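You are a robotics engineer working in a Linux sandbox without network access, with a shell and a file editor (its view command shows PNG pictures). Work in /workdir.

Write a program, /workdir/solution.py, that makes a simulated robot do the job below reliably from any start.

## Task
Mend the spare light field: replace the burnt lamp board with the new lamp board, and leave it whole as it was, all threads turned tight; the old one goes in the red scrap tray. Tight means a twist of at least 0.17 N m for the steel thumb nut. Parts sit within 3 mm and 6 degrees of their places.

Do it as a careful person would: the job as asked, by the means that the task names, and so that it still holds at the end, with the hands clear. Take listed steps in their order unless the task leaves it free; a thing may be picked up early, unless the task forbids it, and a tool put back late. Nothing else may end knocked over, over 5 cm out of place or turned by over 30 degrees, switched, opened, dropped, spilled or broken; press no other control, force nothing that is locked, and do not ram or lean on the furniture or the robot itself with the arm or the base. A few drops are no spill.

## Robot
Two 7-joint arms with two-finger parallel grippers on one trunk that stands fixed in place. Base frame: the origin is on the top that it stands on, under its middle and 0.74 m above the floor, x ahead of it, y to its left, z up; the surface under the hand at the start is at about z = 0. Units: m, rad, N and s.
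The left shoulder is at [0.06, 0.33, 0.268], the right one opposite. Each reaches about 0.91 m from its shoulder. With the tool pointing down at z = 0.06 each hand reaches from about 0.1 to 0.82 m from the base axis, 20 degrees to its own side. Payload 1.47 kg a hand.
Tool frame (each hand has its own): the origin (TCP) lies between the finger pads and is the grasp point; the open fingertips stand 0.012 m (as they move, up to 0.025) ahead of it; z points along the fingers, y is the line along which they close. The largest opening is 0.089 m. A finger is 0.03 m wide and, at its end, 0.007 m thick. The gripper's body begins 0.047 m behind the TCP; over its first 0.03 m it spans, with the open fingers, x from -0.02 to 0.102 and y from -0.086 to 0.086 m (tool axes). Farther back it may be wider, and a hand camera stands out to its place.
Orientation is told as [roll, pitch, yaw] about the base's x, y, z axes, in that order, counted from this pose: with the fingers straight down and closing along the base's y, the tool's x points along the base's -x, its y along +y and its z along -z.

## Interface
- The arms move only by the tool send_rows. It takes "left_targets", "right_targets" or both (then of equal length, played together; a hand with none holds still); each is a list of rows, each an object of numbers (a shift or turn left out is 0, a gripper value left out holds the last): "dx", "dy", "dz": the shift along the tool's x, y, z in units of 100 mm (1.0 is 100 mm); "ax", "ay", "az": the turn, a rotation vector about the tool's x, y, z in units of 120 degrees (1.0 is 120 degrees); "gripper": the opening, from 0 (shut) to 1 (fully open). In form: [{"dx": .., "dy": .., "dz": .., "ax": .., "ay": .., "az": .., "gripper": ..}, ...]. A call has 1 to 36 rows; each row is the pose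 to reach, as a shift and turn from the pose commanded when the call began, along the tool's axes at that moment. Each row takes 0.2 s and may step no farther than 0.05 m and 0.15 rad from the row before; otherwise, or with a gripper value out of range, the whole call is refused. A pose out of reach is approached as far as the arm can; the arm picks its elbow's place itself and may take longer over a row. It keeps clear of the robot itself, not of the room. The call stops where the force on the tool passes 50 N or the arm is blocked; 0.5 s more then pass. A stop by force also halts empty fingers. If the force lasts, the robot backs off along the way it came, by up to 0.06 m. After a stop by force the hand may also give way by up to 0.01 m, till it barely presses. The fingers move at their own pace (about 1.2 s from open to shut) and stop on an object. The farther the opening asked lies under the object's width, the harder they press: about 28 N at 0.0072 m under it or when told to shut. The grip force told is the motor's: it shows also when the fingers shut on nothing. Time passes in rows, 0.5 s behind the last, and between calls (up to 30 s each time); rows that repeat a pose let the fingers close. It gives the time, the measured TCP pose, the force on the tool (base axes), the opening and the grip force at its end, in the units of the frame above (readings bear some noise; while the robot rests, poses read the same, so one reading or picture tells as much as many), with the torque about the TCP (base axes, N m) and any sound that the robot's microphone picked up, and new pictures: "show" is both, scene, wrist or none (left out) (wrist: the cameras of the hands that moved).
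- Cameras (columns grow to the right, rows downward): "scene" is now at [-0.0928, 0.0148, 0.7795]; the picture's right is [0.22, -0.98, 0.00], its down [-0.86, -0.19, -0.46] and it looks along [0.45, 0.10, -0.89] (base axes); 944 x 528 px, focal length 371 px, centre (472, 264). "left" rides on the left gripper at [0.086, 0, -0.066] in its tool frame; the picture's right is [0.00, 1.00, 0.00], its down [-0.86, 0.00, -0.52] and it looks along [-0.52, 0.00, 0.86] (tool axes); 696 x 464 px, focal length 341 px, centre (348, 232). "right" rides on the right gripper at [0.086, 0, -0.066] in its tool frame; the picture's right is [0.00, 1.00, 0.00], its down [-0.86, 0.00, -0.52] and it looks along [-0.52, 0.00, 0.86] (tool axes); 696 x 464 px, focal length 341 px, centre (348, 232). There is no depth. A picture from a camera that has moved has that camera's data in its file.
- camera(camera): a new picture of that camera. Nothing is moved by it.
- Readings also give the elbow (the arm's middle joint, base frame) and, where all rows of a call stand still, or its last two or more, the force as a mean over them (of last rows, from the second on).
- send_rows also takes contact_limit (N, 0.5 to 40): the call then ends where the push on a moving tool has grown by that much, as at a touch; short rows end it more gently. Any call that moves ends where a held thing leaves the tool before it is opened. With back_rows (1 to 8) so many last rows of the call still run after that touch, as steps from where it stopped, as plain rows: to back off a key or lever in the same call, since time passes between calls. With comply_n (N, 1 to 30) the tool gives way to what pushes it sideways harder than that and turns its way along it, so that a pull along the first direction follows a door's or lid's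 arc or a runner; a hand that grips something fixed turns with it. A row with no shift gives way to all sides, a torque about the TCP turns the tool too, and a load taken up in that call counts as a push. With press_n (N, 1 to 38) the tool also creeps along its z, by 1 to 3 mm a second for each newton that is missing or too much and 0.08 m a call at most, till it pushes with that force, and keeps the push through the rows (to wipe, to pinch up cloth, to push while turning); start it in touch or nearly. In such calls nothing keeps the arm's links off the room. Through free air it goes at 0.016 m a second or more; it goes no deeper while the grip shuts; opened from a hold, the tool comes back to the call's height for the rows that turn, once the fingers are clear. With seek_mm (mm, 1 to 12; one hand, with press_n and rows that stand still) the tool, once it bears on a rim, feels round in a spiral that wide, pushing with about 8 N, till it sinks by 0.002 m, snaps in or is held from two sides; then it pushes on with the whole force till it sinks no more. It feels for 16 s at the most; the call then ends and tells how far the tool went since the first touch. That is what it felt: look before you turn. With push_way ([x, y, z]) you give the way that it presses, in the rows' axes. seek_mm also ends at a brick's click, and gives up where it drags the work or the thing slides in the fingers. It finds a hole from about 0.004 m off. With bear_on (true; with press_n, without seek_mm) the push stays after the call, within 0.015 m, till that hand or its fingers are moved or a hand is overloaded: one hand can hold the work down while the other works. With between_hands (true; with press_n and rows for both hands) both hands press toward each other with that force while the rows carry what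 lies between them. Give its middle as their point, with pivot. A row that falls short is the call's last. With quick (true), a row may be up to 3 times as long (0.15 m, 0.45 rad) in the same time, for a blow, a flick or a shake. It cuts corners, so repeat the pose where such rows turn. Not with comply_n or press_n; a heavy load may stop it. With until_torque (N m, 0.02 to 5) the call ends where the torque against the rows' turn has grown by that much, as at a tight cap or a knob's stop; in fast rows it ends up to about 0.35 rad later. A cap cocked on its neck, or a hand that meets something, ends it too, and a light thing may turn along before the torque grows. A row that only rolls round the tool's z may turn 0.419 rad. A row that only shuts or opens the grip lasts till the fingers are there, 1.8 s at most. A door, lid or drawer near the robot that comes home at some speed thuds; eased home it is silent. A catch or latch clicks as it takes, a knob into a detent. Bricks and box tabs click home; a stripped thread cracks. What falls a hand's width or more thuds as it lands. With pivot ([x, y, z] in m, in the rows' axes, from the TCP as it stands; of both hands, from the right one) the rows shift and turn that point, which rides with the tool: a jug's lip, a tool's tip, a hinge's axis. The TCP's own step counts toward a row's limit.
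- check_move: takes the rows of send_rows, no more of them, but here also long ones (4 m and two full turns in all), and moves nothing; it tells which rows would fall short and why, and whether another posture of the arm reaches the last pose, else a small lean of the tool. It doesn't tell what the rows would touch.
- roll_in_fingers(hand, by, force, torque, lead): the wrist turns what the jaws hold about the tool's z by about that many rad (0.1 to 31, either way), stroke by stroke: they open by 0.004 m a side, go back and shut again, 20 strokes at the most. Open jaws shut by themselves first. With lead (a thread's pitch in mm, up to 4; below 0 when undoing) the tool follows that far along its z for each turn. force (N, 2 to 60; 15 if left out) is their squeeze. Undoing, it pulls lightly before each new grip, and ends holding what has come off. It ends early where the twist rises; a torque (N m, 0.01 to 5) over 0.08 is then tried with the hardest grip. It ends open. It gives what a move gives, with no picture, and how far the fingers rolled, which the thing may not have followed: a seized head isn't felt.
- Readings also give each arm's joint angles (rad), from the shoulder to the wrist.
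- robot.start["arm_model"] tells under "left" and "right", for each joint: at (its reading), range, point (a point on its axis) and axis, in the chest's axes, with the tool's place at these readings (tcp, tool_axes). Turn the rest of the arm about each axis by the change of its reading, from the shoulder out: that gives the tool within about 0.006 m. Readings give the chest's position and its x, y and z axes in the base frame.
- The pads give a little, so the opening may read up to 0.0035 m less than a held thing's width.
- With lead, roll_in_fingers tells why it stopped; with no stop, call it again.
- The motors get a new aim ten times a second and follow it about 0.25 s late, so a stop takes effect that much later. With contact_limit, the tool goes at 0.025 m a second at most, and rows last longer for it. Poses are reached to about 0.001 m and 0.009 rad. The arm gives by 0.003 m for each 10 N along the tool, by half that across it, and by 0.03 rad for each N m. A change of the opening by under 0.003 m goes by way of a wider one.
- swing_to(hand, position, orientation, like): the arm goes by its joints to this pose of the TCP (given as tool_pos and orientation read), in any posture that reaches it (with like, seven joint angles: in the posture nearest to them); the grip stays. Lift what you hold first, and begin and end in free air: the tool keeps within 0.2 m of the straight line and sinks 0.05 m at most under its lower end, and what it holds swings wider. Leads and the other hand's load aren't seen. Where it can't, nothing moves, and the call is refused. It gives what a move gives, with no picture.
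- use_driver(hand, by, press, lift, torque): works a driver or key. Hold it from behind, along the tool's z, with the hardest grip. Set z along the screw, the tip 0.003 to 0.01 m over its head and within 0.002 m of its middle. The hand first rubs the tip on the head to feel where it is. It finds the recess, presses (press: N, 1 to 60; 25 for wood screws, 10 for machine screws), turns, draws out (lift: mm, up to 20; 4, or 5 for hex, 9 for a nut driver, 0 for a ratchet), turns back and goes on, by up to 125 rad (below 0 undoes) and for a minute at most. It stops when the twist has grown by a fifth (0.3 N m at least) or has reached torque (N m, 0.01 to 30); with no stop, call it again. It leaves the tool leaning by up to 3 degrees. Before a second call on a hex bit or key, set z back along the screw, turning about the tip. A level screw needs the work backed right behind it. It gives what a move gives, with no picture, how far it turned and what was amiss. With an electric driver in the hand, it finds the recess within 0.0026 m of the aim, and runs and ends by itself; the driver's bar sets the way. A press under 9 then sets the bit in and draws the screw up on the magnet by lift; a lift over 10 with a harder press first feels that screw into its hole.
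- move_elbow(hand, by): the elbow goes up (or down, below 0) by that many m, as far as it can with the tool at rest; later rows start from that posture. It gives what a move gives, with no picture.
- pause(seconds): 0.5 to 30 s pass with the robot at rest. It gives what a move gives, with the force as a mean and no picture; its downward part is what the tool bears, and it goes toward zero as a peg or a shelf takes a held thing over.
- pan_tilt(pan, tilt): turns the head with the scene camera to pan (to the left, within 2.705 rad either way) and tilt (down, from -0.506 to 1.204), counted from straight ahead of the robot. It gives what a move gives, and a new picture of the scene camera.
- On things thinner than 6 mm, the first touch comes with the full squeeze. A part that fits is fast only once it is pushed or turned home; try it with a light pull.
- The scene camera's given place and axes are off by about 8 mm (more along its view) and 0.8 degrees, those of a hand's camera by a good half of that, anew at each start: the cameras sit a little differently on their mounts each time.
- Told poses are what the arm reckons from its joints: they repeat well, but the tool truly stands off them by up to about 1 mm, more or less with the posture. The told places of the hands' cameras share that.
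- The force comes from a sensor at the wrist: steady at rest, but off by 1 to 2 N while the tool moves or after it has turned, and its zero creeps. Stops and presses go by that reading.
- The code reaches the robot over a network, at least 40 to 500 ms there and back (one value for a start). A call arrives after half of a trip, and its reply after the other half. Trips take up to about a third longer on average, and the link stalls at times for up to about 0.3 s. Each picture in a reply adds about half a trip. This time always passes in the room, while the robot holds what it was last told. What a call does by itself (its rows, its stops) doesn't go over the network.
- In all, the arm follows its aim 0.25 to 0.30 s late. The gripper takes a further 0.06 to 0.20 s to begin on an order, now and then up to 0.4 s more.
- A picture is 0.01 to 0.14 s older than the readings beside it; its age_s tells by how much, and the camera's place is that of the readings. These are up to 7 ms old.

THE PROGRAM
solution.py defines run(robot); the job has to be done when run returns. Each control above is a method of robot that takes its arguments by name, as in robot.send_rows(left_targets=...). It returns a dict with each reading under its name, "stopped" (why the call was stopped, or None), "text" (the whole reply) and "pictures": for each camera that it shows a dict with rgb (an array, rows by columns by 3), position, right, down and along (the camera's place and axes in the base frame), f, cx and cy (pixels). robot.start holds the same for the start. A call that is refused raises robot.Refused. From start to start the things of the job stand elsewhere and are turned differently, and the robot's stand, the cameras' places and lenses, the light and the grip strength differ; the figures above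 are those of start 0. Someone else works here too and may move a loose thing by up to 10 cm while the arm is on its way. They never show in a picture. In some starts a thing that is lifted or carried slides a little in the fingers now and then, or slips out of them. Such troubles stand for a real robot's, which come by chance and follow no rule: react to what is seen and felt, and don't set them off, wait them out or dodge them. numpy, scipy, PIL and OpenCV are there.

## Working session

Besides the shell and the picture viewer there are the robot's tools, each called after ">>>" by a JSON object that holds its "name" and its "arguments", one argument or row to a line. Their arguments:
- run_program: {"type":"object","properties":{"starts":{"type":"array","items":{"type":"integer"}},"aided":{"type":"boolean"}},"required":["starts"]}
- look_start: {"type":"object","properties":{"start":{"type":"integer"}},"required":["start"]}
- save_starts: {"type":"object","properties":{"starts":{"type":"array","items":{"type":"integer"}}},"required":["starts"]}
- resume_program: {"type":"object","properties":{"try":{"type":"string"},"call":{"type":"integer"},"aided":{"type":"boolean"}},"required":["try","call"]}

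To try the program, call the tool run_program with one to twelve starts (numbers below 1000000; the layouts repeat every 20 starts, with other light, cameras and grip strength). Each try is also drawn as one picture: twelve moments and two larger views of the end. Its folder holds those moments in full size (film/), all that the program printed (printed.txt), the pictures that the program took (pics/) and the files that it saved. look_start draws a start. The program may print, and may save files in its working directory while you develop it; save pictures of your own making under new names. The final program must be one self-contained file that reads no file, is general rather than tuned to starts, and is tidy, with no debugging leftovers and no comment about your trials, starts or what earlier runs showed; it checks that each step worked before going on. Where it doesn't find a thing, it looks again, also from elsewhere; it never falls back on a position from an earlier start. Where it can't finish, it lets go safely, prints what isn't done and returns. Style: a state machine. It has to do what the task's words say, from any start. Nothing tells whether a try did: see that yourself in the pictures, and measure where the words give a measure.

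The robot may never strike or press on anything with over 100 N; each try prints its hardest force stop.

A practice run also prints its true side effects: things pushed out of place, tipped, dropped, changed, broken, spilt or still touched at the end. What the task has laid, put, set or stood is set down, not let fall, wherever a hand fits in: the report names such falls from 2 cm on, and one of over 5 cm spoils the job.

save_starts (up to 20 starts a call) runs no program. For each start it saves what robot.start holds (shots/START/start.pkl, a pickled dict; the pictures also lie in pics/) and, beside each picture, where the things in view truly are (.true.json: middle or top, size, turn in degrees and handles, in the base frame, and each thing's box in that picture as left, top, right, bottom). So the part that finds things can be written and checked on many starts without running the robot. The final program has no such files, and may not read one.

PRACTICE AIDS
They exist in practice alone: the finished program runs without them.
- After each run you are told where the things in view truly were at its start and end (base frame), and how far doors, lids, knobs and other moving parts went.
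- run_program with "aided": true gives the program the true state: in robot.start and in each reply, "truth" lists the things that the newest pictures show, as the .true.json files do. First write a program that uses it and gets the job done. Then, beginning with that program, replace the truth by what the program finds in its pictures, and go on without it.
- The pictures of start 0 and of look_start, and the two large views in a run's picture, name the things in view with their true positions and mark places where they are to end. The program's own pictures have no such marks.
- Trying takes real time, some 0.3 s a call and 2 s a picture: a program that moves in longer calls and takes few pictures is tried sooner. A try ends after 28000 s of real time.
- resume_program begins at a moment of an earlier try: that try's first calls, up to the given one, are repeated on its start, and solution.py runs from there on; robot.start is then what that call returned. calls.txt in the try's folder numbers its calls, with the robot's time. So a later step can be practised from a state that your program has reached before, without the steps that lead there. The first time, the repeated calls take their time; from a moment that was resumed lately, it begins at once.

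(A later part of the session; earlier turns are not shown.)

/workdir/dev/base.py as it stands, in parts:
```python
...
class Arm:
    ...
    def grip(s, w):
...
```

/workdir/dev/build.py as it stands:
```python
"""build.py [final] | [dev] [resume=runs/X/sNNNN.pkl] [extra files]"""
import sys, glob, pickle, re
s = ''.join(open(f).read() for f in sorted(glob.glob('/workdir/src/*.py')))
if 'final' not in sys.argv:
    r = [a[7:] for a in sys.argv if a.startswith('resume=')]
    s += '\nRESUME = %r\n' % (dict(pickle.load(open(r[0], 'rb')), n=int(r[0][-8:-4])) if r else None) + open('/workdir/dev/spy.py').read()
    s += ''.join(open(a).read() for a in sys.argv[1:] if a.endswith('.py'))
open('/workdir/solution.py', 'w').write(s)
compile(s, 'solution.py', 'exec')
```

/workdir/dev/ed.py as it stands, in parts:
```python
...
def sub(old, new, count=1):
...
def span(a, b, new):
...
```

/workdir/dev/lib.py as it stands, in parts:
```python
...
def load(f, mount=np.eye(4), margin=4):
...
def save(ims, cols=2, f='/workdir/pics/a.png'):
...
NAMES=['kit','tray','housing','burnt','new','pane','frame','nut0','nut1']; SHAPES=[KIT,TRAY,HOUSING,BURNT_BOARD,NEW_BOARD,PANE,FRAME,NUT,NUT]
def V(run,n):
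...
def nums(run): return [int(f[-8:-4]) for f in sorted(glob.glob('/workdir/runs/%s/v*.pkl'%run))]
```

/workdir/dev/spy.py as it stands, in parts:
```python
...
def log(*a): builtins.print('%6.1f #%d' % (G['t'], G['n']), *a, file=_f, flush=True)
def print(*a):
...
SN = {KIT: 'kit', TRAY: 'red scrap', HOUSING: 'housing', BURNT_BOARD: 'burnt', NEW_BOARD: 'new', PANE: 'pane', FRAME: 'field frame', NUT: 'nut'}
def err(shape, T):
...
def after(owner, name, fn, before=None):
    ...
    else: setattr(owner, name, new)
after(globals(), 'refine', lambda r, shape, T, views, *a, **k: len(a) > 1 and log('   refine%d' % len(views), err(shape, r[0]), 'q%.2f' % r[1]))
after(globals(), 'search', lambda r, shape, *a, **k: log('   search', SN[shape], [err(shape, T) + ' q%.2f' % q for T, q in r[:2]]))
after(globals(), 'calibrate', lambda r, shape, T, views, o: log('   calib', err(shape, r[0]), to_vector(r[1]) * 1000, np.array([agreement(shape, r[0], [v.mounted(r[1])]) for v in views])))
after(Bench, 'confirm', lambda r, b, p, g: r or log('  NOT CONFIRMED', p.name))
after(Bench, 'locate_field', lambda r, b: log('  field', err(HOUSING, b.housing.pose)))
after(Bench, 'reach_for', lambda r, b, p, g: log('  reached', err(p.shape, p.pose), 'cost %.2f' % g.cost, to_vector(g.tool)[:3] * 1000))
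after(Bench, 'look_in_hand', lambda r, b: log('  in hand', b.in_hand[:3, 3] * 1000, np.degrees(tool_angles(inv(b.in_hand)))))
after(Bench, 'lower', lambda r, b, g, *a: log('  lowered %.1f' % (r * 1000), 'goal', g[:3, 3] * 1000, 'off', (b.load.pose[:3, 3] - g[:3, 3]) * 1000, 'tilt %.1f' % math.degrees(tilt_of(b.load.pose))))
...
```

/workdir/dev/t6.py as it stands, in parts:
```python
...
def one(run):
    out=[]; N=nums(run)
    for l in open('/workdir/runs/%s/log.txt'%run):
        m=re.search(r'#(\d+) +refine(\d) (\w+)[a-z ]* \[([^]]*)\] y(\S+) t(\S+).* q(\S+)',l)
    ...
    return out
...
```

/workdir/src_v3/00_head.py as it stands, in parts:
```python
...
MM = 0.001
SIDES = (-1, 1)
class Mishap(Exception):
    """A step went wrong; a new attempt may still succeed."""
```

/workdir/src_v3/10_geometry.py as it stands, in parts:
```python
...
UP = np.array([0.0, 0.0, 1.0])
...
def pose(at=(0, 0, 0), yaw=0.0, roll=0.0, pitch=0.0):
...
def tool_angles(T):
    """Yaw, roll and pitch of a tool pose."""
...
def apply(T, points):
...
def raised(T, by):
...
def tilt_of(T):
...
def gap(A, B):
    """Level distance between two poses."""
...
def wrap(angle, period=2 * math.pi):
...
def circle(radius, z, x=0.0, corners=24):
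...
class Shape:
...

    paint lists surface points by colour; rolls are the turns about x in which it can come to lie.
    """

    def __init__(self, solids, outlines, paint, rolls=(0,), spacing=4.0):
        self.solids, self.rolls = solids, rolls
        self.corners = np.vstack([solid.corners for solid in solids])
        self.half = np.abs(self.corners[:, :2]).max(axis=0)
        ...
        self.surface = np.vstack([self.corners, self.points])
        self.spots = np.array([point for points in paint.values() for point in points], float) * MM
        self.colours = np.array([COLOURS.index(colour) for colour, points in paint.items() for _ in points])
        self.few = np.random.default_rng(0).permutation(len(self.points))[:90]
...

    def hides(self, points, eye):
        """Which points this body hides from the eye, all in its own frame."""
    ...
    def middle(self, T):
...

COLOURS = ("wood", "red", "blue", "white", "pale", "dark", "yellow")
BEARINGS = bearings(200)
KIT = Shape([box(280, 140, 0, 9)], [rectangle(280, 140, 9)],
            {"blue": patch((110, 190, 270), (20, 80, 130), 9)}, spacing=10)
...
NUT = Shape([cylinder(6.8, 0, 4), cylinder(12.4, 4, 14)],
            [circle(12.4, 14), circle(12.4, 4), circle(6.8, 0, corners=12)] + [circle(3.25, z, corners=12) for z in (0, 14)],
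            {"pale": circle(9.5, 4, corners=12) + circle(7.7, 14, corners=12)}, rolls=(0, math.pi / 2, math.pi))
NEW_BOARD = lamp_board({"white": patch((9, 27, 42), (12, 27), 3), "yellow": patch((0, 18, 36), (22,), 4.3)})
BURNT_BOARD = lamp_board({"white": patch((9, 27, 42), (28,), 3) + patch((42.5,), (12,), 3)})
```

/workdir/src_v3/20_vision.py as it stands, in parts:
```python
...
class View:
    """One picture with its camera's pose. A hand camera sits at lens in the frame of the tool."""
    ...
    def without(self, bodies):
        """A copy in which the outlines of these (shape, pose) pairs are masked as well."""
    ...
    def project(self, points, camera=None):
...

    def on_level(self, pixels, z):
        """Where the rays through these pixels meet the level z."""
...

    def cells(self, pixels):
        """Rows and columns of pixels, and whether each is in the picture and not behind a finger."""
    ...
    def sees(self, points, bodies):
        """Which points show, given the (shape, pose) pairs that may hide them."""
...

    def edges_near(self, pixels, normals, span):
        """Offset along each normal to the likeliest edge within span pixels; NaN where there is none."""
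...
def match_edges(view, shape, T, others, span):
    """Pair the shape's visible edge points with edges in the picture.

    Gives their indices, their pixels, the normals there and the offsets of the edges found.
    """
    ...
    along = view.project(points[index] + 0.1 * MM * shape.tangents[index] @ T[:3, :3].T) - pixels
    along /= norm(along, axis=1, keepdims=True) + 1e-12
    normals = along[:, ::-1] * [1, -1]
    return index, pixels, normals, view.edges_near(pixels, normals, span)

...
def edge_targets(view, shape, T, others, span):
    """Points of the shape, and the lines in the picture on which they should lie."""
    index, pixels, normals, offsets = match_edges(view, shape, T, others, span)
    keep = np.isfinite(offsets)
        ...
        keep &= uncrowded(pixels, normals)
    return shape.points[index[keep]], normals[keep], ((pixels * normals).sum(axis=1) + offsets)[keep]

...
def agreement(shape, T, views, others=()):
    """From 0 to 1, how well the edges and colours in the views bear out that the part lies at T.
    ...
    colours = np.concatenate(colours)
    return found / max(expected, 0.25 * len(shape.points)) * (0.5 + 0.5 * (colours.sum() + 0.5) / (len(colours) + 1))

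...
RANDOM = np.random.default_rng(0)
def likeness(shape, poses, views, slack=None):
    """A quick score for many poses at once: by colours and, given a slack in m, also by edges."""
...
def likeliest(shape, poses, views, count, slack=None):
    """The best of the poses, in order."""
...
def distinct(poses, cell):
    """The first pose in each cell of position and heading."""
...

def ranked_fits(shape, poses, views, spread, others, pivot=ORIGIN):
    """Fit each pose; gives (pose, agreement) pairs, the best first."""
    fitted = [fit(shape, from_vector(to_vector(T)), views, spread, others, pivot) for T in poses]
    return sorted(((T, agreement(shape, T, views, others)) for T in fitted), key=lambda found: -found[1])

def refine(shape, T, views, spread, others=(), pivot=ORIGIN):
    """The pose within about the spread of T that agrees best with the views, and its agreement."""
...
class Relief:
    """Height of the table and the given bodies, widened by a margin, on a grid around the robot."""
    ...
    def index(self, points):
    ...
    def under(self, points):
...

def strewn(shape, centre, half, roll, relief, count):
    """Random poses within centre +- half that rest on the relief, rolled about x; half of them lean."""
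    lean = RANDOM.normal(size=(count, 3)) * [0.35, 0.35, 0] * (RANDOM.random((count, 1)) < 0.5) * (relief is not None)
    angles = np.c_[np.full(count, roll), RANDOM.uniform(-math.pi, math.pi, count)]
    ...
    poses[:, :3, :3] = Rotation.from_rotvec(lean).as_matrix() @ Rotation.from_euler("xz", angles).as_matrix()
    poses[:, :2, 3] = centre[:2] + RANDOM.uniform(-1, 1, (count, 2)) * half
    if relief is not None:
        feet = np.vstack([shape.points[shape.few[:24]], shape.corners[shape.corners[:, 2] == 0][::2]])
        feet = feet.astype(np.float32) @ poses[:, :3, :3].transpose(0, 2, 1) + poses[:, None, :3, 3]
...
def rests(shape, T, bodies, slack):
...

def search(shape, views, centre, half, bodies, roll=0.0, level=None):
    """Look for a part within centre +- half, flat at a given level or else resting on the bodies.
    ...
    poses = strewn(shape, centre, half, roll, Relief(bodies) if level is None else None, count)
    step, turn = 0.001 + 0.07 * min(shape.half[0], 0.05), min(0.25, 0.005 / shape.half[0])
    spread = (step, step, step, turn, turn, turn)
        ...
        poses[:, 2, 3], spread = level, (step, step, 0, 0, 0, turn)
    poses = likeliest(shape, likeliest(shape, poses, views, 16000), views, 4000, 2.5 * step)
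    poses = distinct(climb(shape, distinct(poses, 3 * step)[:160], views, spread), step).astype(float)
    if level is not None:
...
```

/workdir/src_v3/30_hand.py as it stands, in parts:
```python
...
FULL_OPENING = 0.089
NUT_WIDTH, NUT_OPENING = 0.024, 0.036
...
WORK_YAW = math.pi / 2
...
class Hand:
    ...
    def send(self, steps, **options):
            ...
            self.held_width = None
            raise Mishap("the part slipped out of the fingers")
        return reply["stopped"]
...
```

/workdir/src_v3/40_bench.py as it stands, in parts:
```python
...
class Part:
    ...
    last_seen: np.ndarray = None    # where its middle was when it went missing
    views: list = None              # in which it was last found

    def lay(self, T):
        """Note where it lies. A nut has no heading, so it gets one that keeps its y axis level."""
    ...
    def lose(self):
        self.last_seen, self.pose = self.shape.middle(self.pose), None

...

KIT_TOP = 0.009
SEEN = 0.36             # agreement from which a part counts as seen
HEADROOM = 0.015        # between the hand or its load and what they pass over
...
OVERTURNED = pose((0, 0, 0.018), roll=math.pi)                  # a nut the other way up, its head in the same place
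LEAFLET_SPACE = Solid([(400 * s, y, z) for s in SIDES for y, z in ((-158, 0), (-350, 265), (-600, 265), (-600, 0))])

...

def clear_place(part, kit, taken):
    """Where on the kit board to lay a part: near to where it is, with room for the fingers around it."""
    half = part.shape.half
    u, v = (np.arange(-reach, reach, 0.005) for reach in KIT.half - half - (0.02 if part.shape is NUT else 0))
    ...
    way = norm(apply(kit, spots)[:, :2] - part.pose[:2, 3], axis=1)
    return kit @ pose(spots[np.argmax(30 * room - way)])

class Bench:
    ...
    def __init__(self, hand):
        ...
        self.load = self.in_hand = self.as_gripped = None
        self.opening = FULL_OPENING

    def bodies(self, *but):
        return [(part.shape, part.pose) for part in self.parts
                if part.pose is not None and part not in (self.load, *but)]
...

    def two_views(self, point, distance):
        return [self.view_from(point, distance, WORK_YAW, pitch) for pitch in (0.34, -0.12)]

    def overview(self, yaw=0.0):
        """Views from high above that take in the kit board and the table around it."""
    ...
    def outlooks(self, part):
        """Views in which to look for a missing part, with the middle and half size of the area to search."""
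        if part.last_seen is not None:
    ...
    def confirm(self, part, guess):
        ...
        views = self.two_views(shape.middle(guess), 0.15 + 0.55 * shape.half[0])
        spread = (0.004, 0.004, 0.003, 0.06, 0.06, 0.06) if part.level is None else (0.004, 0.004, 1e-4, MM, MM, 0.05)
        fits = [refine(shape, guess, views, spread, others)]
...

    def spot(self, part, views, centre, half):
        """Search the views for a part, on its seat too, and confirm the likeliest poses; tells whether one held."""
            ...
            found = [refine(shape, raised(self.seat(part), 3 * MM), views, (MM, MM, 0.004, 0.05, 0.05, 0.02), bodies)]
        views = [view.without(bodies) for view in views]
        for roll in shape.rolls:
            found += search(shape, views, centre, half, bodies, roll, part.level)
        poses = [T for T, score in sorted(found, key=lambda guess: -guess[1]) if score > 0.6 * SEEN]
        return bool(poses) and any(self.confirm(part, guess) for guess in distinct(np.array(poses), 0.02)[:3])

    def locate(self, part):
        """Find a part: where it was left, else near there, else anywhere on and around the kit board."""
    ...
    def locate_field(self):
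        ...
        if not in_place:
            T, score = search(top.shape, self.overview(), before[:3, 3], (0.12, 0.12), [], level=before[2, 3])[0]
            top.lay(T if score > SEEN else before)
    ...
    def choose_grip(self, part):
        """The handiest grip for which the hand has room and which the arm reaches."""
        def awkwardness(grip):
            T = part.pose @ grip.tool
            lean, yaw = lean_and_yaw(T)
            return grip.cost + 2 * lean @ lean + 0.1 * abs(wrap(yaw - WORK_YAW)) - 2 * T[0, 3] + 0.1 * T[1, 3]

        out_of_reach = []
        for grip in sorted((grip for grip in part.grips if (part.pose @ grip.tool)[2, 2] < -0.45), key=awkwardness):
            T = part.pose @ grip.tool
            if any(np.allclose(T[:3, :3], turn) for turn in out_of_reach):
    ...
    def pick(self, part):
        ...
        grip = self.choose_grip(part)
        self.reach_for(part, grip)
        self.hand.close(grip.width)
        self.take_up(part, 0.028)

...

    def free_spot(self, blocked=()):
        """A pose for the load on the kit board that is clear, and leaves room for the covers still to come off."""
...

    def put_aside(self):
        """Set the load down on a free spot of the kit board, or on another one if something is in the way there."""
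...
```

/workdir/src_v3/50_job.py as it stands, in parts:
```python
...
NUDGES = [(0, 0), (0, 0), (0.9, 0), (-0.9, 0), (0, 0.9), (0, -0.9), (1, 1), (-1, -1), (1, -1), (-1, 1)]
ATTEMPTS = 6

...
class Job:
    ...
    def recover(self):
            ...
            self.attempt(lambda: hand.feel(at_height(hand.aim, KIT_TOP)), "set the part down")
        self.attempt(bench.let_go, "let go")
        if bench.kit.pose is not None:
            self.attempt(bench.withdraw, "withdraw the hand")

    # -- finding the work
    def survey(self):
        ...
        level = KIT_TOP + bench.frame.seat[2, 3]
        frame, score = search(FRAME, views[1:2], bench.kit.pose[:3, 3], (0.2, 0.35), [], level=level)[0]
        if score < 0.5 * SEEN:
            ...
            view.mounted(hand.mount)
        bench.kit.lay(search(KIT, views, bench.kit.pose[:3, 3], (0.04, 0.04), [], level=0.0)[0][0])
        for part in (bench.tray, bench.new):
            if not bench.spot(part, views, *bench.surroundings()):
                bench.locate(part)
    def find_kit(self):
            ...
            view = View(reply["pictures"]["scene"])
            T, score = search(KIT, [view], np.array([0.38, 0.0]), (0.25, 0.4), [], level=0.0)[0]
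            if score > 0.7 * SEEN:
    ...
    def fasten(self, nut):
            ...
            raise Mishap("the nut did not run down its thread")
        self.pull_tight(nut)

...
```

View /workdir/pics/a.png

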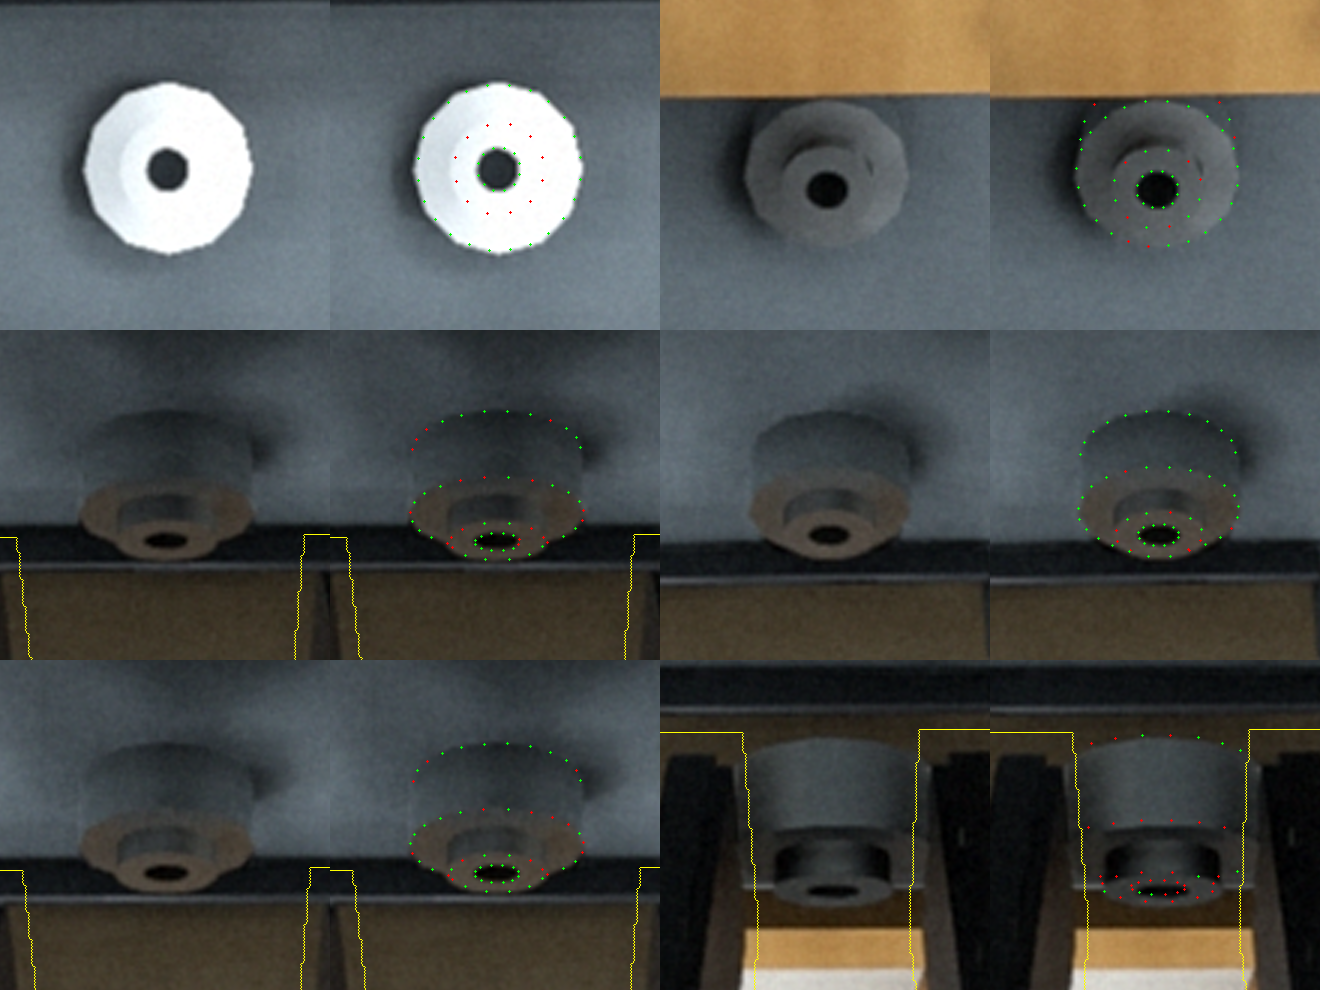

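```bash
cd /workdir && python - <<'E'
exec(open('dev/ed.py').read())
sub('''    paint lists surface points by colour; rolls are the turns about x in which it can come to lie.
    """

    def __init__(self, solids, outlines, paint, rolls=(0,), spacing=4.0):
        self.solids, self.rolls = solids, rolls
''','''    paint lists surface points by colour; rolls are the turns about x in which it can come to lie; drums are the
    radius, bottom and top of its round sections.
    """

    def __init__(self, solids, outlines, paint, rolls=(0,), drums=(), spacing=4.0):
        self.solids, self.rolls, self.drums = solids, rolls, np.array(drums) * MM
''')
sub('''    def hides(self, points, eye):''','''    def edges(self, eye):
        """Edge points and their directions, with the flanks of the round sections as the eye sees them."""
        bearing, away = math.atan2(eye[1], eye[0]), norm(eye[:2])
        flanks = []
        for (radius, bottom, top), side in product(self.drums, SIDES):
            angle = bearing + side * math.acos(radius / max(away, radius))
            heights = np.linspace(bottom, top, 1 + round((top - bottom) / (1.4 * MM) * away / norm(eye)))[1:-1]
            flanks += [(radius * math.cos(angle), radius * math.sin(angle), z) for z in heights]
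        return np.vstack([self.points, *flanks]), np.vstack([self.tangents] + [UP] * len(flanks))

    def hides(self, points, eye):''')
sub('''circle(7.7, 14, corners=12)}, rolls=(0, math.pi / 2, math.pi))''','''circle(7.7, 14, corners=12)},
            rolls=(0, math.pi / 2, math.pi), drums=[(6.8, 0, 4), (12.3, 4, 14)])''')
span('''    Gives their indices, their pixels''','''    along /= norm(along''','''    Gives those points, their pixels, the normals there and the offsets of the edges found.
    """
    points, tangents = shape.edges(apply(inv(T), view.camera[:3, 3]))
    shown = view.sees(apply(T, points), [(shape, T)] + list(others))
    points, tangents = points[shown], tangents[shown]
    pixels = view.project(apply(T, points))
    if not len(points):
        return points, pixels, pixels, np.zeros(0)
    along = view.project(apply(T, points + 0.1 * MM * tangents)) - pixels
''')
sub('''    return index, pixels, normals, view.edges_near''','''    return points, pixels, normals, view.edges_near''')
sub('''    index, pixels, normals, offsets = match_edges(view, shape, T, others, span)''','''    points, pixels, normals, offsets = match_edges(view, shape, T, others, span)''')
sub('''shape.points[index[keep]]''','''points[keep]''')
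E
cat > dev/t7.py <<'E'
exec(open('/workdir/dev/lib.py').read())
run='014_start3'
T=pose((0.346,0.2212,0.021),math.radians(-90),pitch=math.pi/2)@pose(-UP*0.007)
S=(0.004, 0.004, 0.003, 0.06, 0.06, 0.06)
for ns in ([171,173],[175,177],[179,181,183],[185,187,189]):
    vs=[V(run,n) for n in ns]; B=vs[0].B('nut1')
    P,q=refine(NUT,T,vs,S,B); print(ns,NUT.middle(P)*1000,round(q,2),[round(agreement(NUT,P,[v],B),2) for v in vs], vs[0].faintest)
    ws=[v.without(B) for v in vs]
    print('  lik',likeness(NUT,P[None],ws),likeness(NUT,P[None],ws,0.0047),likeness(NUT,P[None],ws,0.0015))
    r=search(NUT,ws,T[:3,3],(0.12,0.12) if len(ns)==2 else (0.22,0.4),B,math.pi/2)
    print('  ',[((NUT.middle(P)*1000).round(),round(q,2),likeness(NUT,P[None],ws,0.0015)) for P,q in r[:4]])
E
python dev/t7.py
```

```text
[171, 173] [346.61 221.17  20.43] 0.36 [np.float64(0.36), np.float64(0.38)] 0.023228975
  lik [0.1] [0.95] [0.78]
   [(array([472., 165.,   7.]), np.float64(0.07), array([0.63])), (array([462., 208.,  10.]), np.float64(0.06), array([0.65])), (array([446., 196.,  18.]), np.float64(0.02), array([0.89])), (array([442., 197.,  23.]), np.float64(0.02), array([0.62]))]
[175, 177] [346.45 220.51  20.22] 0.29 [np.float64(0.26), np.float64(0.33)] 0.023219451
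  lik [0.05] [0.8] [0.58]
   [(array([450., 208.,  17.]), np.float64(0.02), array([0.78])), (array([448., 203.,  14.]), np.float64(0.02), array([0.77])), (array([449., 200.,  12.]), np.float64(0.02), array([0.75])), (array([446., 201.,  20.]), np.float64(0.01), array([0.77]))]
[179, 181, 183] [345.96 221.33  19.24] 0.24 [np.float64(0.19), np.float64(0.27), np.float64(0.3)] 0.02326732
  lik [0.03] [0.72] [0.49]
   [(array([444., 211.,  23.]), np.float64(0.02), array([0.68])), (array([450., 172.,  14.]), np.float64(0.01), array([0.63])), (array([476., 195.,  15.]), np.float64(0.01), array([0.7])), (array([445.,  70.,  21.]), np.float64(0.0), array([0.69]))]
[185, 187, 189] [346.95 220.78  18.82] 0.26 [np.float64(0.21), np.float64(0.27), np.float64(0.32)] 0.023048393
  lik [0.01] [0.77] [0.56]
   [(array([462., 180.,  15.]), np.float64(0.01), array([0.57])), (array([477., 180.,  15.]), np.float64(0.01), array([0.49])), (array([447., 231.,  14.]), np.float64(0.01), array([0.65]))]
```

```bash
cd /workdir && cat > dev/t8.py <<'E'
exec(open('/workdir/dev/lib.py').read())
def oddness(view, points):
    level = cv2.GaussianBlur(np.log(view.image + 35), (0, 0), 2.0)
    level = level + 2 * (level - level.mean(axis=2, keepdims=True))
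    def ring(radius, count):
        rows, columns, clear = view.cells(view.project(points[:, None] + np.array(circle(radius, 0, corners=count)) @ view.camera[:3, :3].T))
        return level[rows, columns], clear
    (inner, clear), (outer, _) = ring(0.006, 6), ring(0.027, 24)
    d = np.min([norm(inner - outer[:, k:k+1], axis=2) for k in range(24)], axis=0)
    return np.where(clear, np.minimum(d, 0.15), 0.03).mean(axis=1)
def blobs(views, centre, half, bodies):
    g = np.stack(np.meshgrid(*(np.arange(c - h, c + h, 0.004) for c, h in zip(centre, half)), [0.0]), -1)
    p = g.reshape(-1, 3)
    p[:, 2] = Relief(bodies).under(p) + 0.01
    s = np.mean([oddness(v, p) for v in views], axis=0)
    m = s.reshape(g.shape[:2]).copy()
    out = []
    for _ in range(8):
        i = s.argmax(); out.append((p[i], s[i])); s[norm((p - p[i])[:, :2], axis=1) < 0.02] = 0
    return out, m
if __name__ == '__main__':
    run='014_start3'; ims=[]
    for ns in ([115,117],[175,177],[179,181,183],[185,187,189]):
        vs=[V(run,n) for n in ns]; B=vs[0].B('nut1','nut0'); t=time.time()
        o,m=blobs(vs,apply(vs[0].P['kit'],(0,0.045,0)),(0.22,0.4),B)
        print(ns,round(time.time()-t,1),[((p[:2]*1000).round(),round(float(s),3)) for p,s in o])
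        ims.append(cv2.resize(np.dstack([np.uint8(m/0.15*255)]*3),None,fx=3,fy=3))
    save(ims,4)
E
python dev/t8.py
```

```text
[115, 117] 0.2 [(array([262., 149.]), 0.15), (array([214., 105.]), 0.15), (array([382., 137.]), 0.147), (array([306.,  45.]), 0.146), (array([286.,  73.]), 0.143), (array([170.,  45.]), 0.134), (array([194.,  85.]), 0.126), (array([170.,  65.]), 0.124)]
[175, 177] 0.2 [(array([390., 141.]), 0.15), (array([350., 221.]), 0.15), (array([294., 117.]), 0.147), (array([430., 117.]), 0.133), (array([106., 361.]), 0.128), (array([ 78., 277.]), 0.116), (array([ 78., 381.]), 0.115), (array([110., 333.]), 0.114)]
[179, 181, 183] 0.3 [(array([ 318., -131.]), 0.15), (array([298.,  41.]), 0.15), (array([346., 221.]), 0.15), (array([190.,  29.]), 0.148), (array([386., 141.]), 0.146), (array([294.,  85.]), 0.145), (array([170.,  53.]), 0.145), (array([214., -23.]), 0.144)]
[185, 187, 189] 0.3 [(array([346., 217.]), 0.15), (array([386., 137.]), 0.135), (array([294., 121.]), 0.115), (array([430., 121.]), 0.11), (array([214., -19.]), 0.11), (array([290.,  49.]), 0.11), (array([58., -7.]), 0.11), (array([290.,  21.]), 0.109)]
```

View /workdir/pics/a.png

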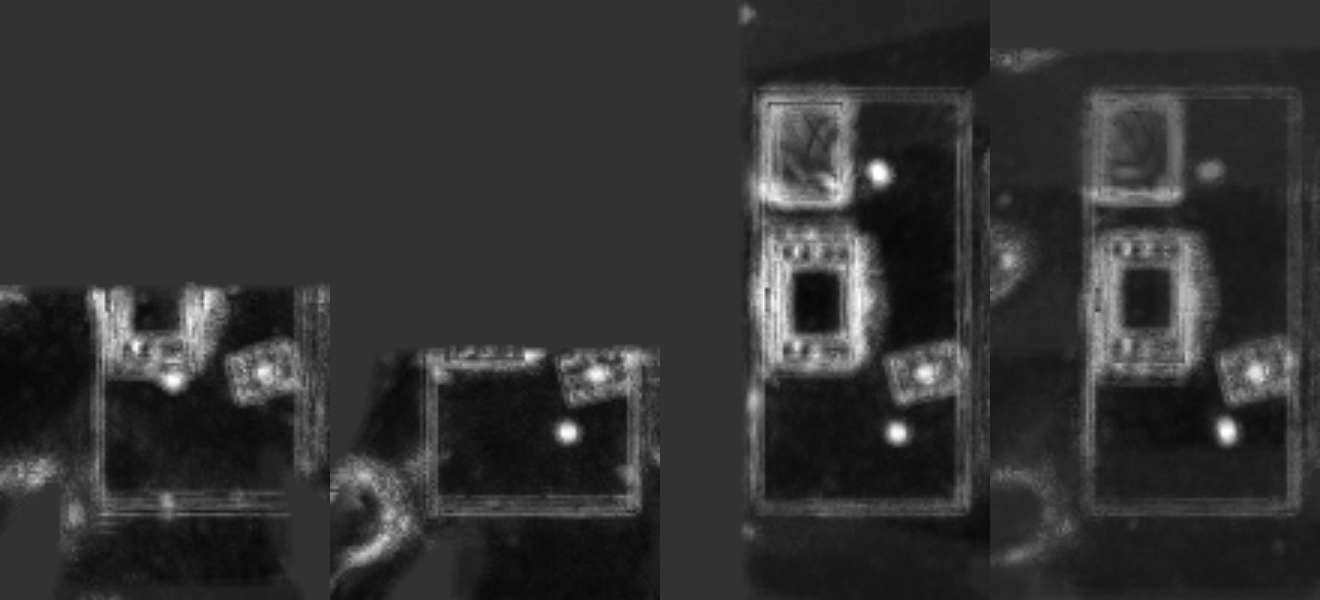

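```bash
cd /workdir && python - <<'E'
exec(open('dev/ed.py').read())
sub('''        self.spots = np.array([point for points in paint.values() for point in points], float) * MM
        self.colours = np.array([COLOURS.index(colour) for colour, points in paint.items() for _ in points])''',
'''        self.spots = np.reshape([point for points in paint.values() for point in points], (-1, 3)) * MM
        self.colours = np.array([COLOURS.index(colour) for colour, points in paint.items() for _ in points], int)''')
sub('''            {"pale": circle(9.5, 4, corners=12) + circle(7.7, 14, corners=12)},
            rolls''','''            {}, rolls''')
sub('''(colours.sum() + 0.5) / (len(colours) + 1))''','''(colours.sum() + 1) / (len(colours) + 1))''')
sub('''KIT_TOP = 0.009
''','')
sub('''COLOURS = ("wood"''','''KIT_TOP = 0.009
COLOURS = ("wood"''')
span('''    def on_level(''','''    def cells(''','')
sub('''    def edges_near(self''','''    def oddness(self, points):
        """How much the picture at each point differs from everything a nut's width away from it."""
        level = cv2.GaussianBlur(np.log(self.image + 35), (0, 0), 2.0)
        level = 3 * level - 2 * level.mean(axis=2, keepdims=True)
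        rings = np.array(circle(0.006, 0, corners=6) + circle(0.027, 0)) @ self.camera[:3, :3].T
        rows, columns, clear = self.cells(self.project(points + rings[:, None]))
        inner, outer = np.split(level[rows, columns], [6])
        contrast = np.min([norm(inner - around, axis=2) for around in outer], axis=0)
        return np.where(clear[:6], np.minimum(contrast, 0.15), 0.03).mean(axis=0)

    def edges_near(self''')
span('''def strewn(''','''    lean = RANDOM''','''def area(centre, half):
    """Places 4 mm apart within centre +- half."""
    return np.array(list(product(*(np.arange(c - h, c + h, 0.004) for c, h in zip(centre, half)))))


def nut_haunts(views, places, bodies):
    """Groups of the places where a nut may lie: the most conspicuous open spots, and those on or beside a part."""
    crowded = Relief(bodies, margin=0.016).under(places) > KIT_TOP + MM
    middles = np.c_[places, Relief(bodies).under(places) + 0.01]
    oddness = np.mean([view.oddness(middles) for view in views], axis=0) * ~crowded
    groups = [places[crowded]] if crowded.any() else []
    for _ in range(3):
        distance = norm(places - places[oddness.argmax()], axis=1)
        groups.append(places[distance < 0.01])
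        oddness[distance < 0.025] = 0
    return groups


def strewn(shape, places, roll, relief, count):
    """Random poses at the places that rest on the relief, rolled about x; half of them lean."""
''')
sub('''centre[:2] + RANDOM.uniform(-1, 1, (count, 2)) * half''','''RANDOM.choice(places, count) + RANDOM.uniform(-2 * MM, 2 * MM, (count, 2))''')
sub('''    if relief is not None:
        feet''','''    poses[:, :2, 3] -= poses[:, :2, 2] * shape.height / 2
    if relief is not None:
        feet''')
span('''def search(''','''    step, turn =''','''def search(shape, views, places, bodies=(), roll=0.0, level=None):
    """Look for a part at the places, flat at a given level or else resting on the bodies.

    Gives (pose, agreement) pairs, the best first.
    """
    count = int(np.clip(32 * len(places), 5e5 * shape.half[1], 160000 if len(shape.spots) else 60000))
    poses = strewn(shape, places, roll, Relief(bodies) if level is None else None, count)
''')
sub('''    poses = likeliest(shape, likeliest(shape, poses, views, 16000), views, 4000, 2.5 * step)
''','''    if len(shape.spots):
        poses = likeliest(shape, poses, views, 16000)
    poses = likeliest(shape, poses, views, 4000, 2.5 * step)
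''')
# bench
sub('''((-158, 0), (-350, 265), (-600, 265), (-600, 0))''','''((-155, 0), (-287, 265), (-600, 265), (-600, 0))''')
span('''def clear_place(''','''    half = part''','''def clear_places(part, kit, taken):
    """Where on the kit board to lay a part, best first: near to where it is, with room for the fingers around it."""
''')
sub('''    return kit @ pose(spots[np.argmax(30 * room - way)])''','''    return (kit @ pose(spot) for spot in spots[np.argsort(way - 30 * room)[:400]])''')
span('''    def two_views(''','''    def overview(''','''    def views_of(self, point, distance, pitches=(0.34, -0.12)):
        return [self.view_from(point, distance, WORK_YAW, pitch) for pitch in pitches]

''')
span('''        """Views in which to look for a missing''','''        spread = (0.004, 0.004, 0.003''','''        """Views in which to look for a missing part, with the places to search in them."""
        if part.last_seen is not None:
            yield self.views_of(part.last_seen * (1, 1, 0), 0.28), area(part.last_seen, (0.12, 0.12))
        for yaw in (0.0, WORK_YAW):
            yield self.overview(yaw), self.surroundings()

    def surroundings(self):
        return area(apply(self.kit.pose, (0, 0.045, 0)), (0.22, 0.4))

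    def confirm(self, part, guess):
        """Look closely at a guessed pose from several sides; if the part is there, note its exact pose."""
        shape, others = part.shape, self.bodies(part)
        tumbled = shape is NUT and (part.pose is None or tilt_of(guess) > 0.3)
        views = self.views_of(shape.middle(guess), 0.15 + 0.55 * shape.half[0], *[(0.8, 0.25, -0.3)] * tumbled)
''')
sub('''    def views_of(self, point, distance, pitches=(0.34, -0.12)):
        return [self.view_from(point, distance, WORK_YAW, pitch) for pitch in pitches]''','''    def views_of(self, point, distance, wide=False):
        pitches = (0.8, 0.25, -0.3) if wide else (0.34, -0.12)
        return [self.view_from(point, distance, WORK_YAW, pitch) for pitch in pitches]''')
sub('''*[(0.8, 0.25, -0.3)] * tumbled)''','''wide=tumbled)''')
sub('''    def spot(self, part, views, centre, half):''','''    def spot(self, part, views, places):''')
sub('''        views = [view.without(bodies) for view in views]
        for roll in shape.rolls:
            found += search(shape, views, centre, half, bodies, roll, part.level)
''','''        groups = nut_haunts(views, places, bodies) if shape is NUT else [places]
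        views = [view.without(bodies) for view in views]
        for group, roll in product(groups, shape.rolls):
            found += search(shape, views, group, bodies, roll, part.level)
''')
sub('''self.overview(), before[:3, 3], (0.12, 0.12), [], level''','''self.overview(), area(before[:2, 3], (0.12, 0.12)), level''')
sub('''bench.kit.pose[:3, 3], (0.2, 0.35), [], level=level)''','''area(bench.kit.pose[:2, 3], (0.2, 0.35)), level=level)''')
sub('''bench.kit.pose[:3, 3], (0.04, 0.04), [], level=0.0)''','''area(bench.kit.pose[:2, 3], (0.04, 0.04)), level=0.0)''')
sub('''*bench.surroundings()''','''bench.surroundings()''')
sub('''np.array([0.38, 0.0]), (0.25, 0.4), [], level=0.0)''','''area((0.38, 0.0), (0.25, 0.4)), level=0.0)''')
sub('''        self.opening = FULL_OPENING

''','''        self.opening = FULL_OPENING
        self.failed_grips = []

''')
span('''        def awkwardness(grip):''','''        out_of_reach = []''','''        def awkwardness(grip):
            T = part.pose @ grip.tool
            lean, yaw = lean_and_yaw(T)
            failures = sum(gap(T, P) < 0.02 and np.allclose(T, P, atol=0.2) for P in self.failed_grips)
            reach = 0.1 * abs(wrap(yaw - WORK_YAW)) - 2 * T[0, 3] + 0.1 * T[1, 3]
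            return grip.cost + 2 * lean @ lean + reach + 0.3 * failures ** 3

''')
sub('''        self.reach_for(part, grip)
        self.hand.close(grip.width)
''','''        self.failed_grips.append(part.pose @ grip.tool)
        self.reach_for(part, grip)
        self.hand.close(grip.width)
        self.failed_grips.clear()
''')
span('''    def free_spot(''','''    def put_aside(''','''    def set_down_at(self, place):
        """The pose in which the hand can set its load down at a place on the kit board."""
        if self.load.shape is not NUT:
            return place
        T = self.tool_for(pose(place[:3, 3], WORK_YAW, pitch=resting_tilt(self.in_hand)))
        lowest = min(NUT.lowest(T @ self.in_hand), apply(T, hand_points(NUT_WIDTH))[:, 2].min())
        return raised(T @ self.in_hand, KIT_TOP - lowest)

    def free_spot(self, blocked=()):
        """A pose for the load that is clear, and leaves room for the hand and for the covers still to come off."""
        part = self.load
        taken = self.bodies(self.kit) + [(part.shape, T) for T in blocked]
        for cover in (self.frame, self.pane):
            if part.shape is NUT and self.on_field(cover):
                taken.append((cover.shape, next(clear_places(cover, self.kit.pose, taken))))
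        for spot in map(self.set_down_at, clear_places(part, self.kit.pose, taken)):
            if self.has_room(self.tool_for(spot), self.opening + 2 * MM, self.kit):
                return spot
        raise Mishap(f"there is no free spot for the {part.name}")

''')
E
cat > dev/t7.py <<'E'
exec(open('/workdir/dev/lib.py').read())
run='014_start3'
for ns in ([115,117],[175,177],[179,181,183],[185,187,189]):
    vs=[V(run,n) for n in ns]; B=vs[0].B('nut1'); t=time.time()
    c=(0.24,0.113) if ns[0]<120 else (0.346,0.221)
    pl=area(c,(0.12,0.12)) if len(ns)==2 else area(apply(vs[0].P['kit'],(0,0.045,0)),(0.22,0.4))
    G=nut_haunts(vs,pl,B); ws=[v.without(B) for v in vs]
    r=sorted([f for g,roll in product(G,NUT.rolls) for f in search(NUT,ws,g,B,roll)],key=lambda f:-f[1])
    D=distinct(np.array([T for T,q in r]),0.02)[:5]
    print(round(time.time()-t,1),[((NUT.middle(P)*1000).round(),round(math.degrees(tilt_of(P))),round(float(q),2)) for P,q in r if any((P==d).all() for d in D)])
E
python dev/t7.py
```

```text
7.1 [(array([264., 150.,  15.]), 11, 0.73), (array([264., 150.,  15.]), 11, 0.73), (array([264., 150.,  15.]), 12, 0.71), (array([264., 150.,  15.]), 11, 0.69), (array([265., 150.,  16.]), 14, 0.68)]
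6.2 [(array([346., 221.,  20.]), 88, 0.55), (array([346., 216.,  20.]), 92, 0.52), (array([346., 216.,  20.]), 92, 0.5), (array([347., 221.,  10.]), 9, 0.3), (array([347., 221.,  11.]), 2, 0.3)]
11.2 [(array([346., 221.,  19.]), 91, 0.47), (array([347., 222.,  12.]), 17, 0.38), (array([347., 222.,  11.]), 17, 0.31), (array([347., 222.,  12.]), 20, 0.31), (array([346., 221.,  18.]), 169, 0.3)]
10.7 [(array([347., 221.,  19.]), 92, 0.5), (array([347., 220.,  19.]), 90, 0.48), (array([347., 221.,  19.]), 92, 0.46), (array([347., 220.,  19.]), 88, 0.44), (array([346., 218.,  21.]), 169, 0.37)]
```

```bash
cd /workdir && python - <<'E'
exec(open('dev/ed.py').read())
sub('''    def views_of(self, point, distance, wide=False):
        pitches = (0.8, 0.25, -0.3) if wide else (0.34, -0.12)
''','''    def views_of(self, point, distance, pitches=(0.34, -0.12)):
''')
span('''    def confirm(self''','''    def spot(self''','''    def confirm(self, part, guess):
        """Look closely at a guessed pose from several sides; if the part is there, note its exact pose."""
        shape, others = part.shape, self.bodies(part)
        middle, distance = shape.middle(guess), 0.15 + 0.55 * shape.half[0]
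        spread = (0.004, 0.004, 0.003, 0.06, 0.06, 0.06) if part.level is None else (0.004, 0.004, 1e-4, MM, MM, 0.05)
        views, fits = self.views_of(middle, distance), []
        if shape is NUT and part.tumbled:
            views += self.views_of(middle, distance, pitches=(-0.4, 0.85))
            fits = [found for roll in shape.rolls
                    for found in search(shape, views, area(middle, (0.008, 0.008)), others, roll)[:1]]
            fits += [refine(shape, T @ OVERTURNED, views, spread, others) for T, _ in fits]
        for T, score in best_first(fits + [refine(shape, guess, views, spread, others)]):
            if score > SEEN and rests(shape, T, others, 3 * MM):
                part.lay(T)
                part.views, part.tumbled = views, tilt_of(T) > 0.25
                return True
        return False

''')
span('''        poses = [T for T, score in sorted(found''','''    def locate(self''','''        guesses = []
        for T, score in best_first(found):
            if score > 0.6 * SEEN and all(norm(shape.middle(T) - shape.middle(P)) > 0.012 for P in guesses):
                guesses.append(T)
        return any(self.confirm(part, guess) for guess in guesses[:3])

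''')
sub('''def ranked_fits(''','''def best_first(fits):
    return sorted(fits, key=lambda found: -found[1])


def ranked_fits(''')
sub('''    return sorted(((T, agreement(shape, T, views, others)) for T in fitted), key=lambda found: -found[1])''','''    return best_first((T, agreement(shape, T, views, others)) for T in fitted)''')
sub('''    views: list = None              # in which it was last found
''','''    views: list = None              # in which it was last found
    tumbled: bool = False           # whether it may lie another way up
''')
sub('''        self.last_seen, self.pose = self.shape.middle(self.pose), None''','''        self.last_seen, self.pose, self.tumbled = self.shape.middle(self.pose), None, True''')
sub('''        self.attempt(bench.let_go, "let go")
''','''        self.attempt(bench.let_go, "let go")
        for nut in bench.nuts:
            nut.tumbled = not bench.seated(nut)
''')
sub('ATTEMPTS = 6','ATTEMPTS = 8')
sub("""after(globals(), 'search', lambda r, shape, *a, **k: log('   search', SN[shape], [err(shape, T) + ' q%.2f' % q for T, q in r[:2]]))""",
"""after(globals(), 'search', lambda r, shape, *a, **k: r and r[0][1] > 0.2 and log('      s', err(shape, r[0][0]), 'q%.2f' % r[0][1]))""")
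sub("""len(a) > 1 and log('   refine%d' % len(views)""","""len(a) > 1 and log('      r%d' % len(views)""")
sub("""r or log('  NOT CONFIRMED', p.name))""","""log('  seen', err(p.shape, p.pose), 'q%.2f' % agreement(p.shape, p.pose, p.views, b.bodies(p))) if r else log('  NOT CONFIRMED', err(p.shape, g)))""")
sub("""np.degrees(tool_angles(inv(b.in_hand)))))""","""np.degrees(tool_angles(inv(b.in_hand))), err(b.load.shape, b.load.pose)))""")
E
cat > dev/inj.py <<'E'
G['maxbad'] = 13
def _setup(job, robot):
    G['rng'] = np.random.default_rng(int(robot.start['pictures']['scene']['rgb'].sum()) + int(time.time()) // 600)
    G['drops'] = 0; G['due'] = None
G['setup'] = _setup
def _plan(b, part, by):
    r = G['rng']; G['due'] = None
    if G['drops'] < G.get('maxdrops', 4) and not part.tumbled and r.random() < G.get('p', {}).get(part.shape, 0.35):
        G['due'] = int(r.choice([0, 0, 0, 1, 1, 1, 1, 2, 3]))
after(Bench, 'take_up', None, _plan)
def _inject(robot, k):
    b = G['job'].bench
    if G['due'] is None or not b.load or not b.hand.held_width or 'show' in k or 'contact_limit' in k: return
    G['due'] -= 1
    if G['due'] >= 0: return
    G['due'] = None; G['drops'] += 1
    rows = [dict(r) for r in k['left_targets']]; i = int(G['rng'].integers(len(rows)))
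    rows = (rows + [dict(rows[-1]) for _ in range(4)])[:min(i + 4, 34)]
    for r in rows[min(i, 30):]: r['gripper'] = (b.hand.held_width + 0.009) / FULL_OPENING
    k['left_targets'] = rows + [dict(rows[-1], gripper=0)] * 2
    log('INJECT drop', b.load.name, i)
G['inject'] = _inject
E
cat > dev/sum.py <<'E'
"""sum.py runprefix : short summary of each run"""
import sys,glob,re,numpy as np
for d in sorted(glob.glob('/workdir/runs/%s_*'%sys.argv[1]),key=lambda s:int(s.split('start')[1].split('_')[0])):
    L=open(d+'/log.txt').read().splitlines(); st=''; out=[]; el=[]; tz=[]; q=[]; F=0; z0=None
    for l in L:
        if 'STATE' in l:
            st=l.split('STATE')[1].strip()
            if st.startswith('mount'): out.append('|'+st.split()[1][:3])
            if st.startswith('pull_tight'): tz.append(0)
        if '      . ' in l:
            el.append(eval(re.search(r' el (\[[^]]*\])',l)[1])); F=max(F,np.linalg.norm(eval(re.search(r' F (\[[^]]*\])',l)[1])))
            if st.startswith('pull_tight'): tz[-1]=max(tz[-1],float(re.search(r'Tz (\S+)',l)[1]))
        if 'reached' in l and 'cost' in l: z0=None
        if 'in hand [' in l:
            z=np.array(re.search(r'in hand \[([^]]*)\]',l)[1].split(),float)
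            if z0 is not None and np.linalg.norm(z-z0)>2.5: out.append('slid%s%s'%(l.split()[1],(z-z0).round().astype(int)))
            z0=z
        if 'lowered' in l and (st.startswith('mount') or float(l.split('lowered')[1].split()[0])>2.2): out.append('%.0f'%float(l.split('lowered')[1].split()[0]))
        if '  seen' in l: q.append((float(l.split(' q')[-1]),l.split()[3]+l.split()[1]))
        if 'PRINT' in l and 'Done:' not in l: out.append('<%s %s>'%(l.split()[1],l.split(':',1)[-1].strip().replace('the part slipped out of the fingers','slip').replace('the ','')[:50]))
        if 'NOT CONF' in l: out.append('NC'+l.split()[1])
        if 'INJECT' in l: out.append('INJ-'+l.split()[4][:3])
        if 'Done:' in l: out.append('DONE')
    print(d.split('/')[-1],L[-1].split()[0],'el %.2f'%np.min(el,0)[2],'F%.0f'%F,'tz',tz,'q',sorted(q)[:1],' '.join(out))
E
cat > dev/l.sh <<'E'
#!/bin/bash
# l.sh run from to [all]
awk -v a=$2 -v b=$3 '{n=substr($2,2)+0; if(n>=a && n<=b) print}' /workdir/runs/$1/log.txt | if [ -z "$4" ]; then grep -v -E '^ *[0-9.]+ #[0-9]+       [.rs]'; else cat; fi | sed -E 's/ +/ /g; s/ el \[[^]]*\]//' | cut -c1-220
E
chmod +x dev/l.sh
cat > dev/t9.py <<'E'
# smoke test of survey-free code paths on logged views
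exec(open('/workdir/dev/lib.py').read())
class H: width=0.024
run='014_start3'
b=Bench(H())
def setp(n):
    v=V(run,n)
    for p,k in zip(b.parts,NAMES): p.pose=v.P[k]
    return v
setp(175); nut=b.nuts[1]; nut.tumbled=True
q=[[171,173],[175,177]]*3
b.views_of=lambda *a,**k:[V(run,n) for n in q.pop(0)]
t=time.time(); print(b.spot(nut,[V(run,n) for n in (175,177)],area((0.346,0.22,0),(0.12,0.12))),NUT.middle(nut.pose),nut.pose[:3,2],time.time()-t)
H.reaches=lambda s,T:True
t=time.time(); g=b.choose_grip(nut); print(g.cost,np.degrees(tool_angles(nut.pose@g.tool)),time.time()-t)
b.load=nut; b.in_hand=inv(g.tool); b.opening=0.036; s=b.free_spot(); print(s,np.degrees(tool_angles(b.tool_for(s))))
run='014_start14'
for n in nums(run):
    d=pickle.load(open('/workdir/runs/%s/v%04d.pkl'%(run,n),'rb'))
    if d['load'] in (5,6,7,8) and n<200:
        setp(n); b.load=b.parts[d['load']]; b.in_hand=d['in_hand']; b.opening=b.load.grips[0].opening; t=time.time()
        print(n,b.load.name,b.free_spot()[:3,3]*1000,round(time.time()-t,2))
b.load=None; setp(343); print((b.frame.pose@b.choose_grip(b.frame).tool)[:3,3])
for s in (0,5,10,16):
    d=pickle.load(open('/workdir/shots/%d/start.pkl'%s,'rb')); T,q=search(KIT,[View(d['pictures']['scene'])],area((0.38,0),(0.25,0.4)),level=0.0)[0]; print(T[:2,3],q)
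E
python dev/t9.py
```

```text
True [0.35 0.22 0.02] [ 0.01 -1.    0.  ] 10.60985255241394
1.253941916244324 [ 90.32   0.   -29.99] 0.04831051826477051
[[-0.    1.   -0.    0.35]
 [-1.   -0.   -0.    0.23]
 [ 0.    0.    1.    0.01]
 [ 0.    0.    0.    1.  ]] [90. -0. 60.]
62 thumb nut [ 306.71 -131.03    9.  ] 0.01
65 thumb nut [ 306.72 -131.03    9.01] 0.01
67 thumb nut [ 306.67 -131.03    9.04] 0.01
112 thumb nut [334.3  119.25   9.01] 0.01
115 thumb nut [334.34 119.25   9.03] 0.01
117 thumb nut [334.25 119.25   9.06] 0.01
152 frame [224.12 180.79   9.  ] 0.02
156 frame [360.89  -2.9    9.  ] 0.02
158 frame [360.89  -2.9    9.  ] 0.02
194 pane [225.12 180.8    9.  ] 0.01
198 pane [225.12 180.8    9.  ] 0.0
[ 0.33 -0.05  0.04]
[0.3  0.03] 0.47119316726343374
[0.36 0.09] 0.7397127323651604
[ 0.35 -0.04] 0.6764139612809682
[ 0.32 -0.02] 0.49160591586061025
```

```bash
cd /workdir && python dev/build.py dev dev/inj.py && rm -rf src_v3 && cp -r src src_v3
```

```text
(no output)
```

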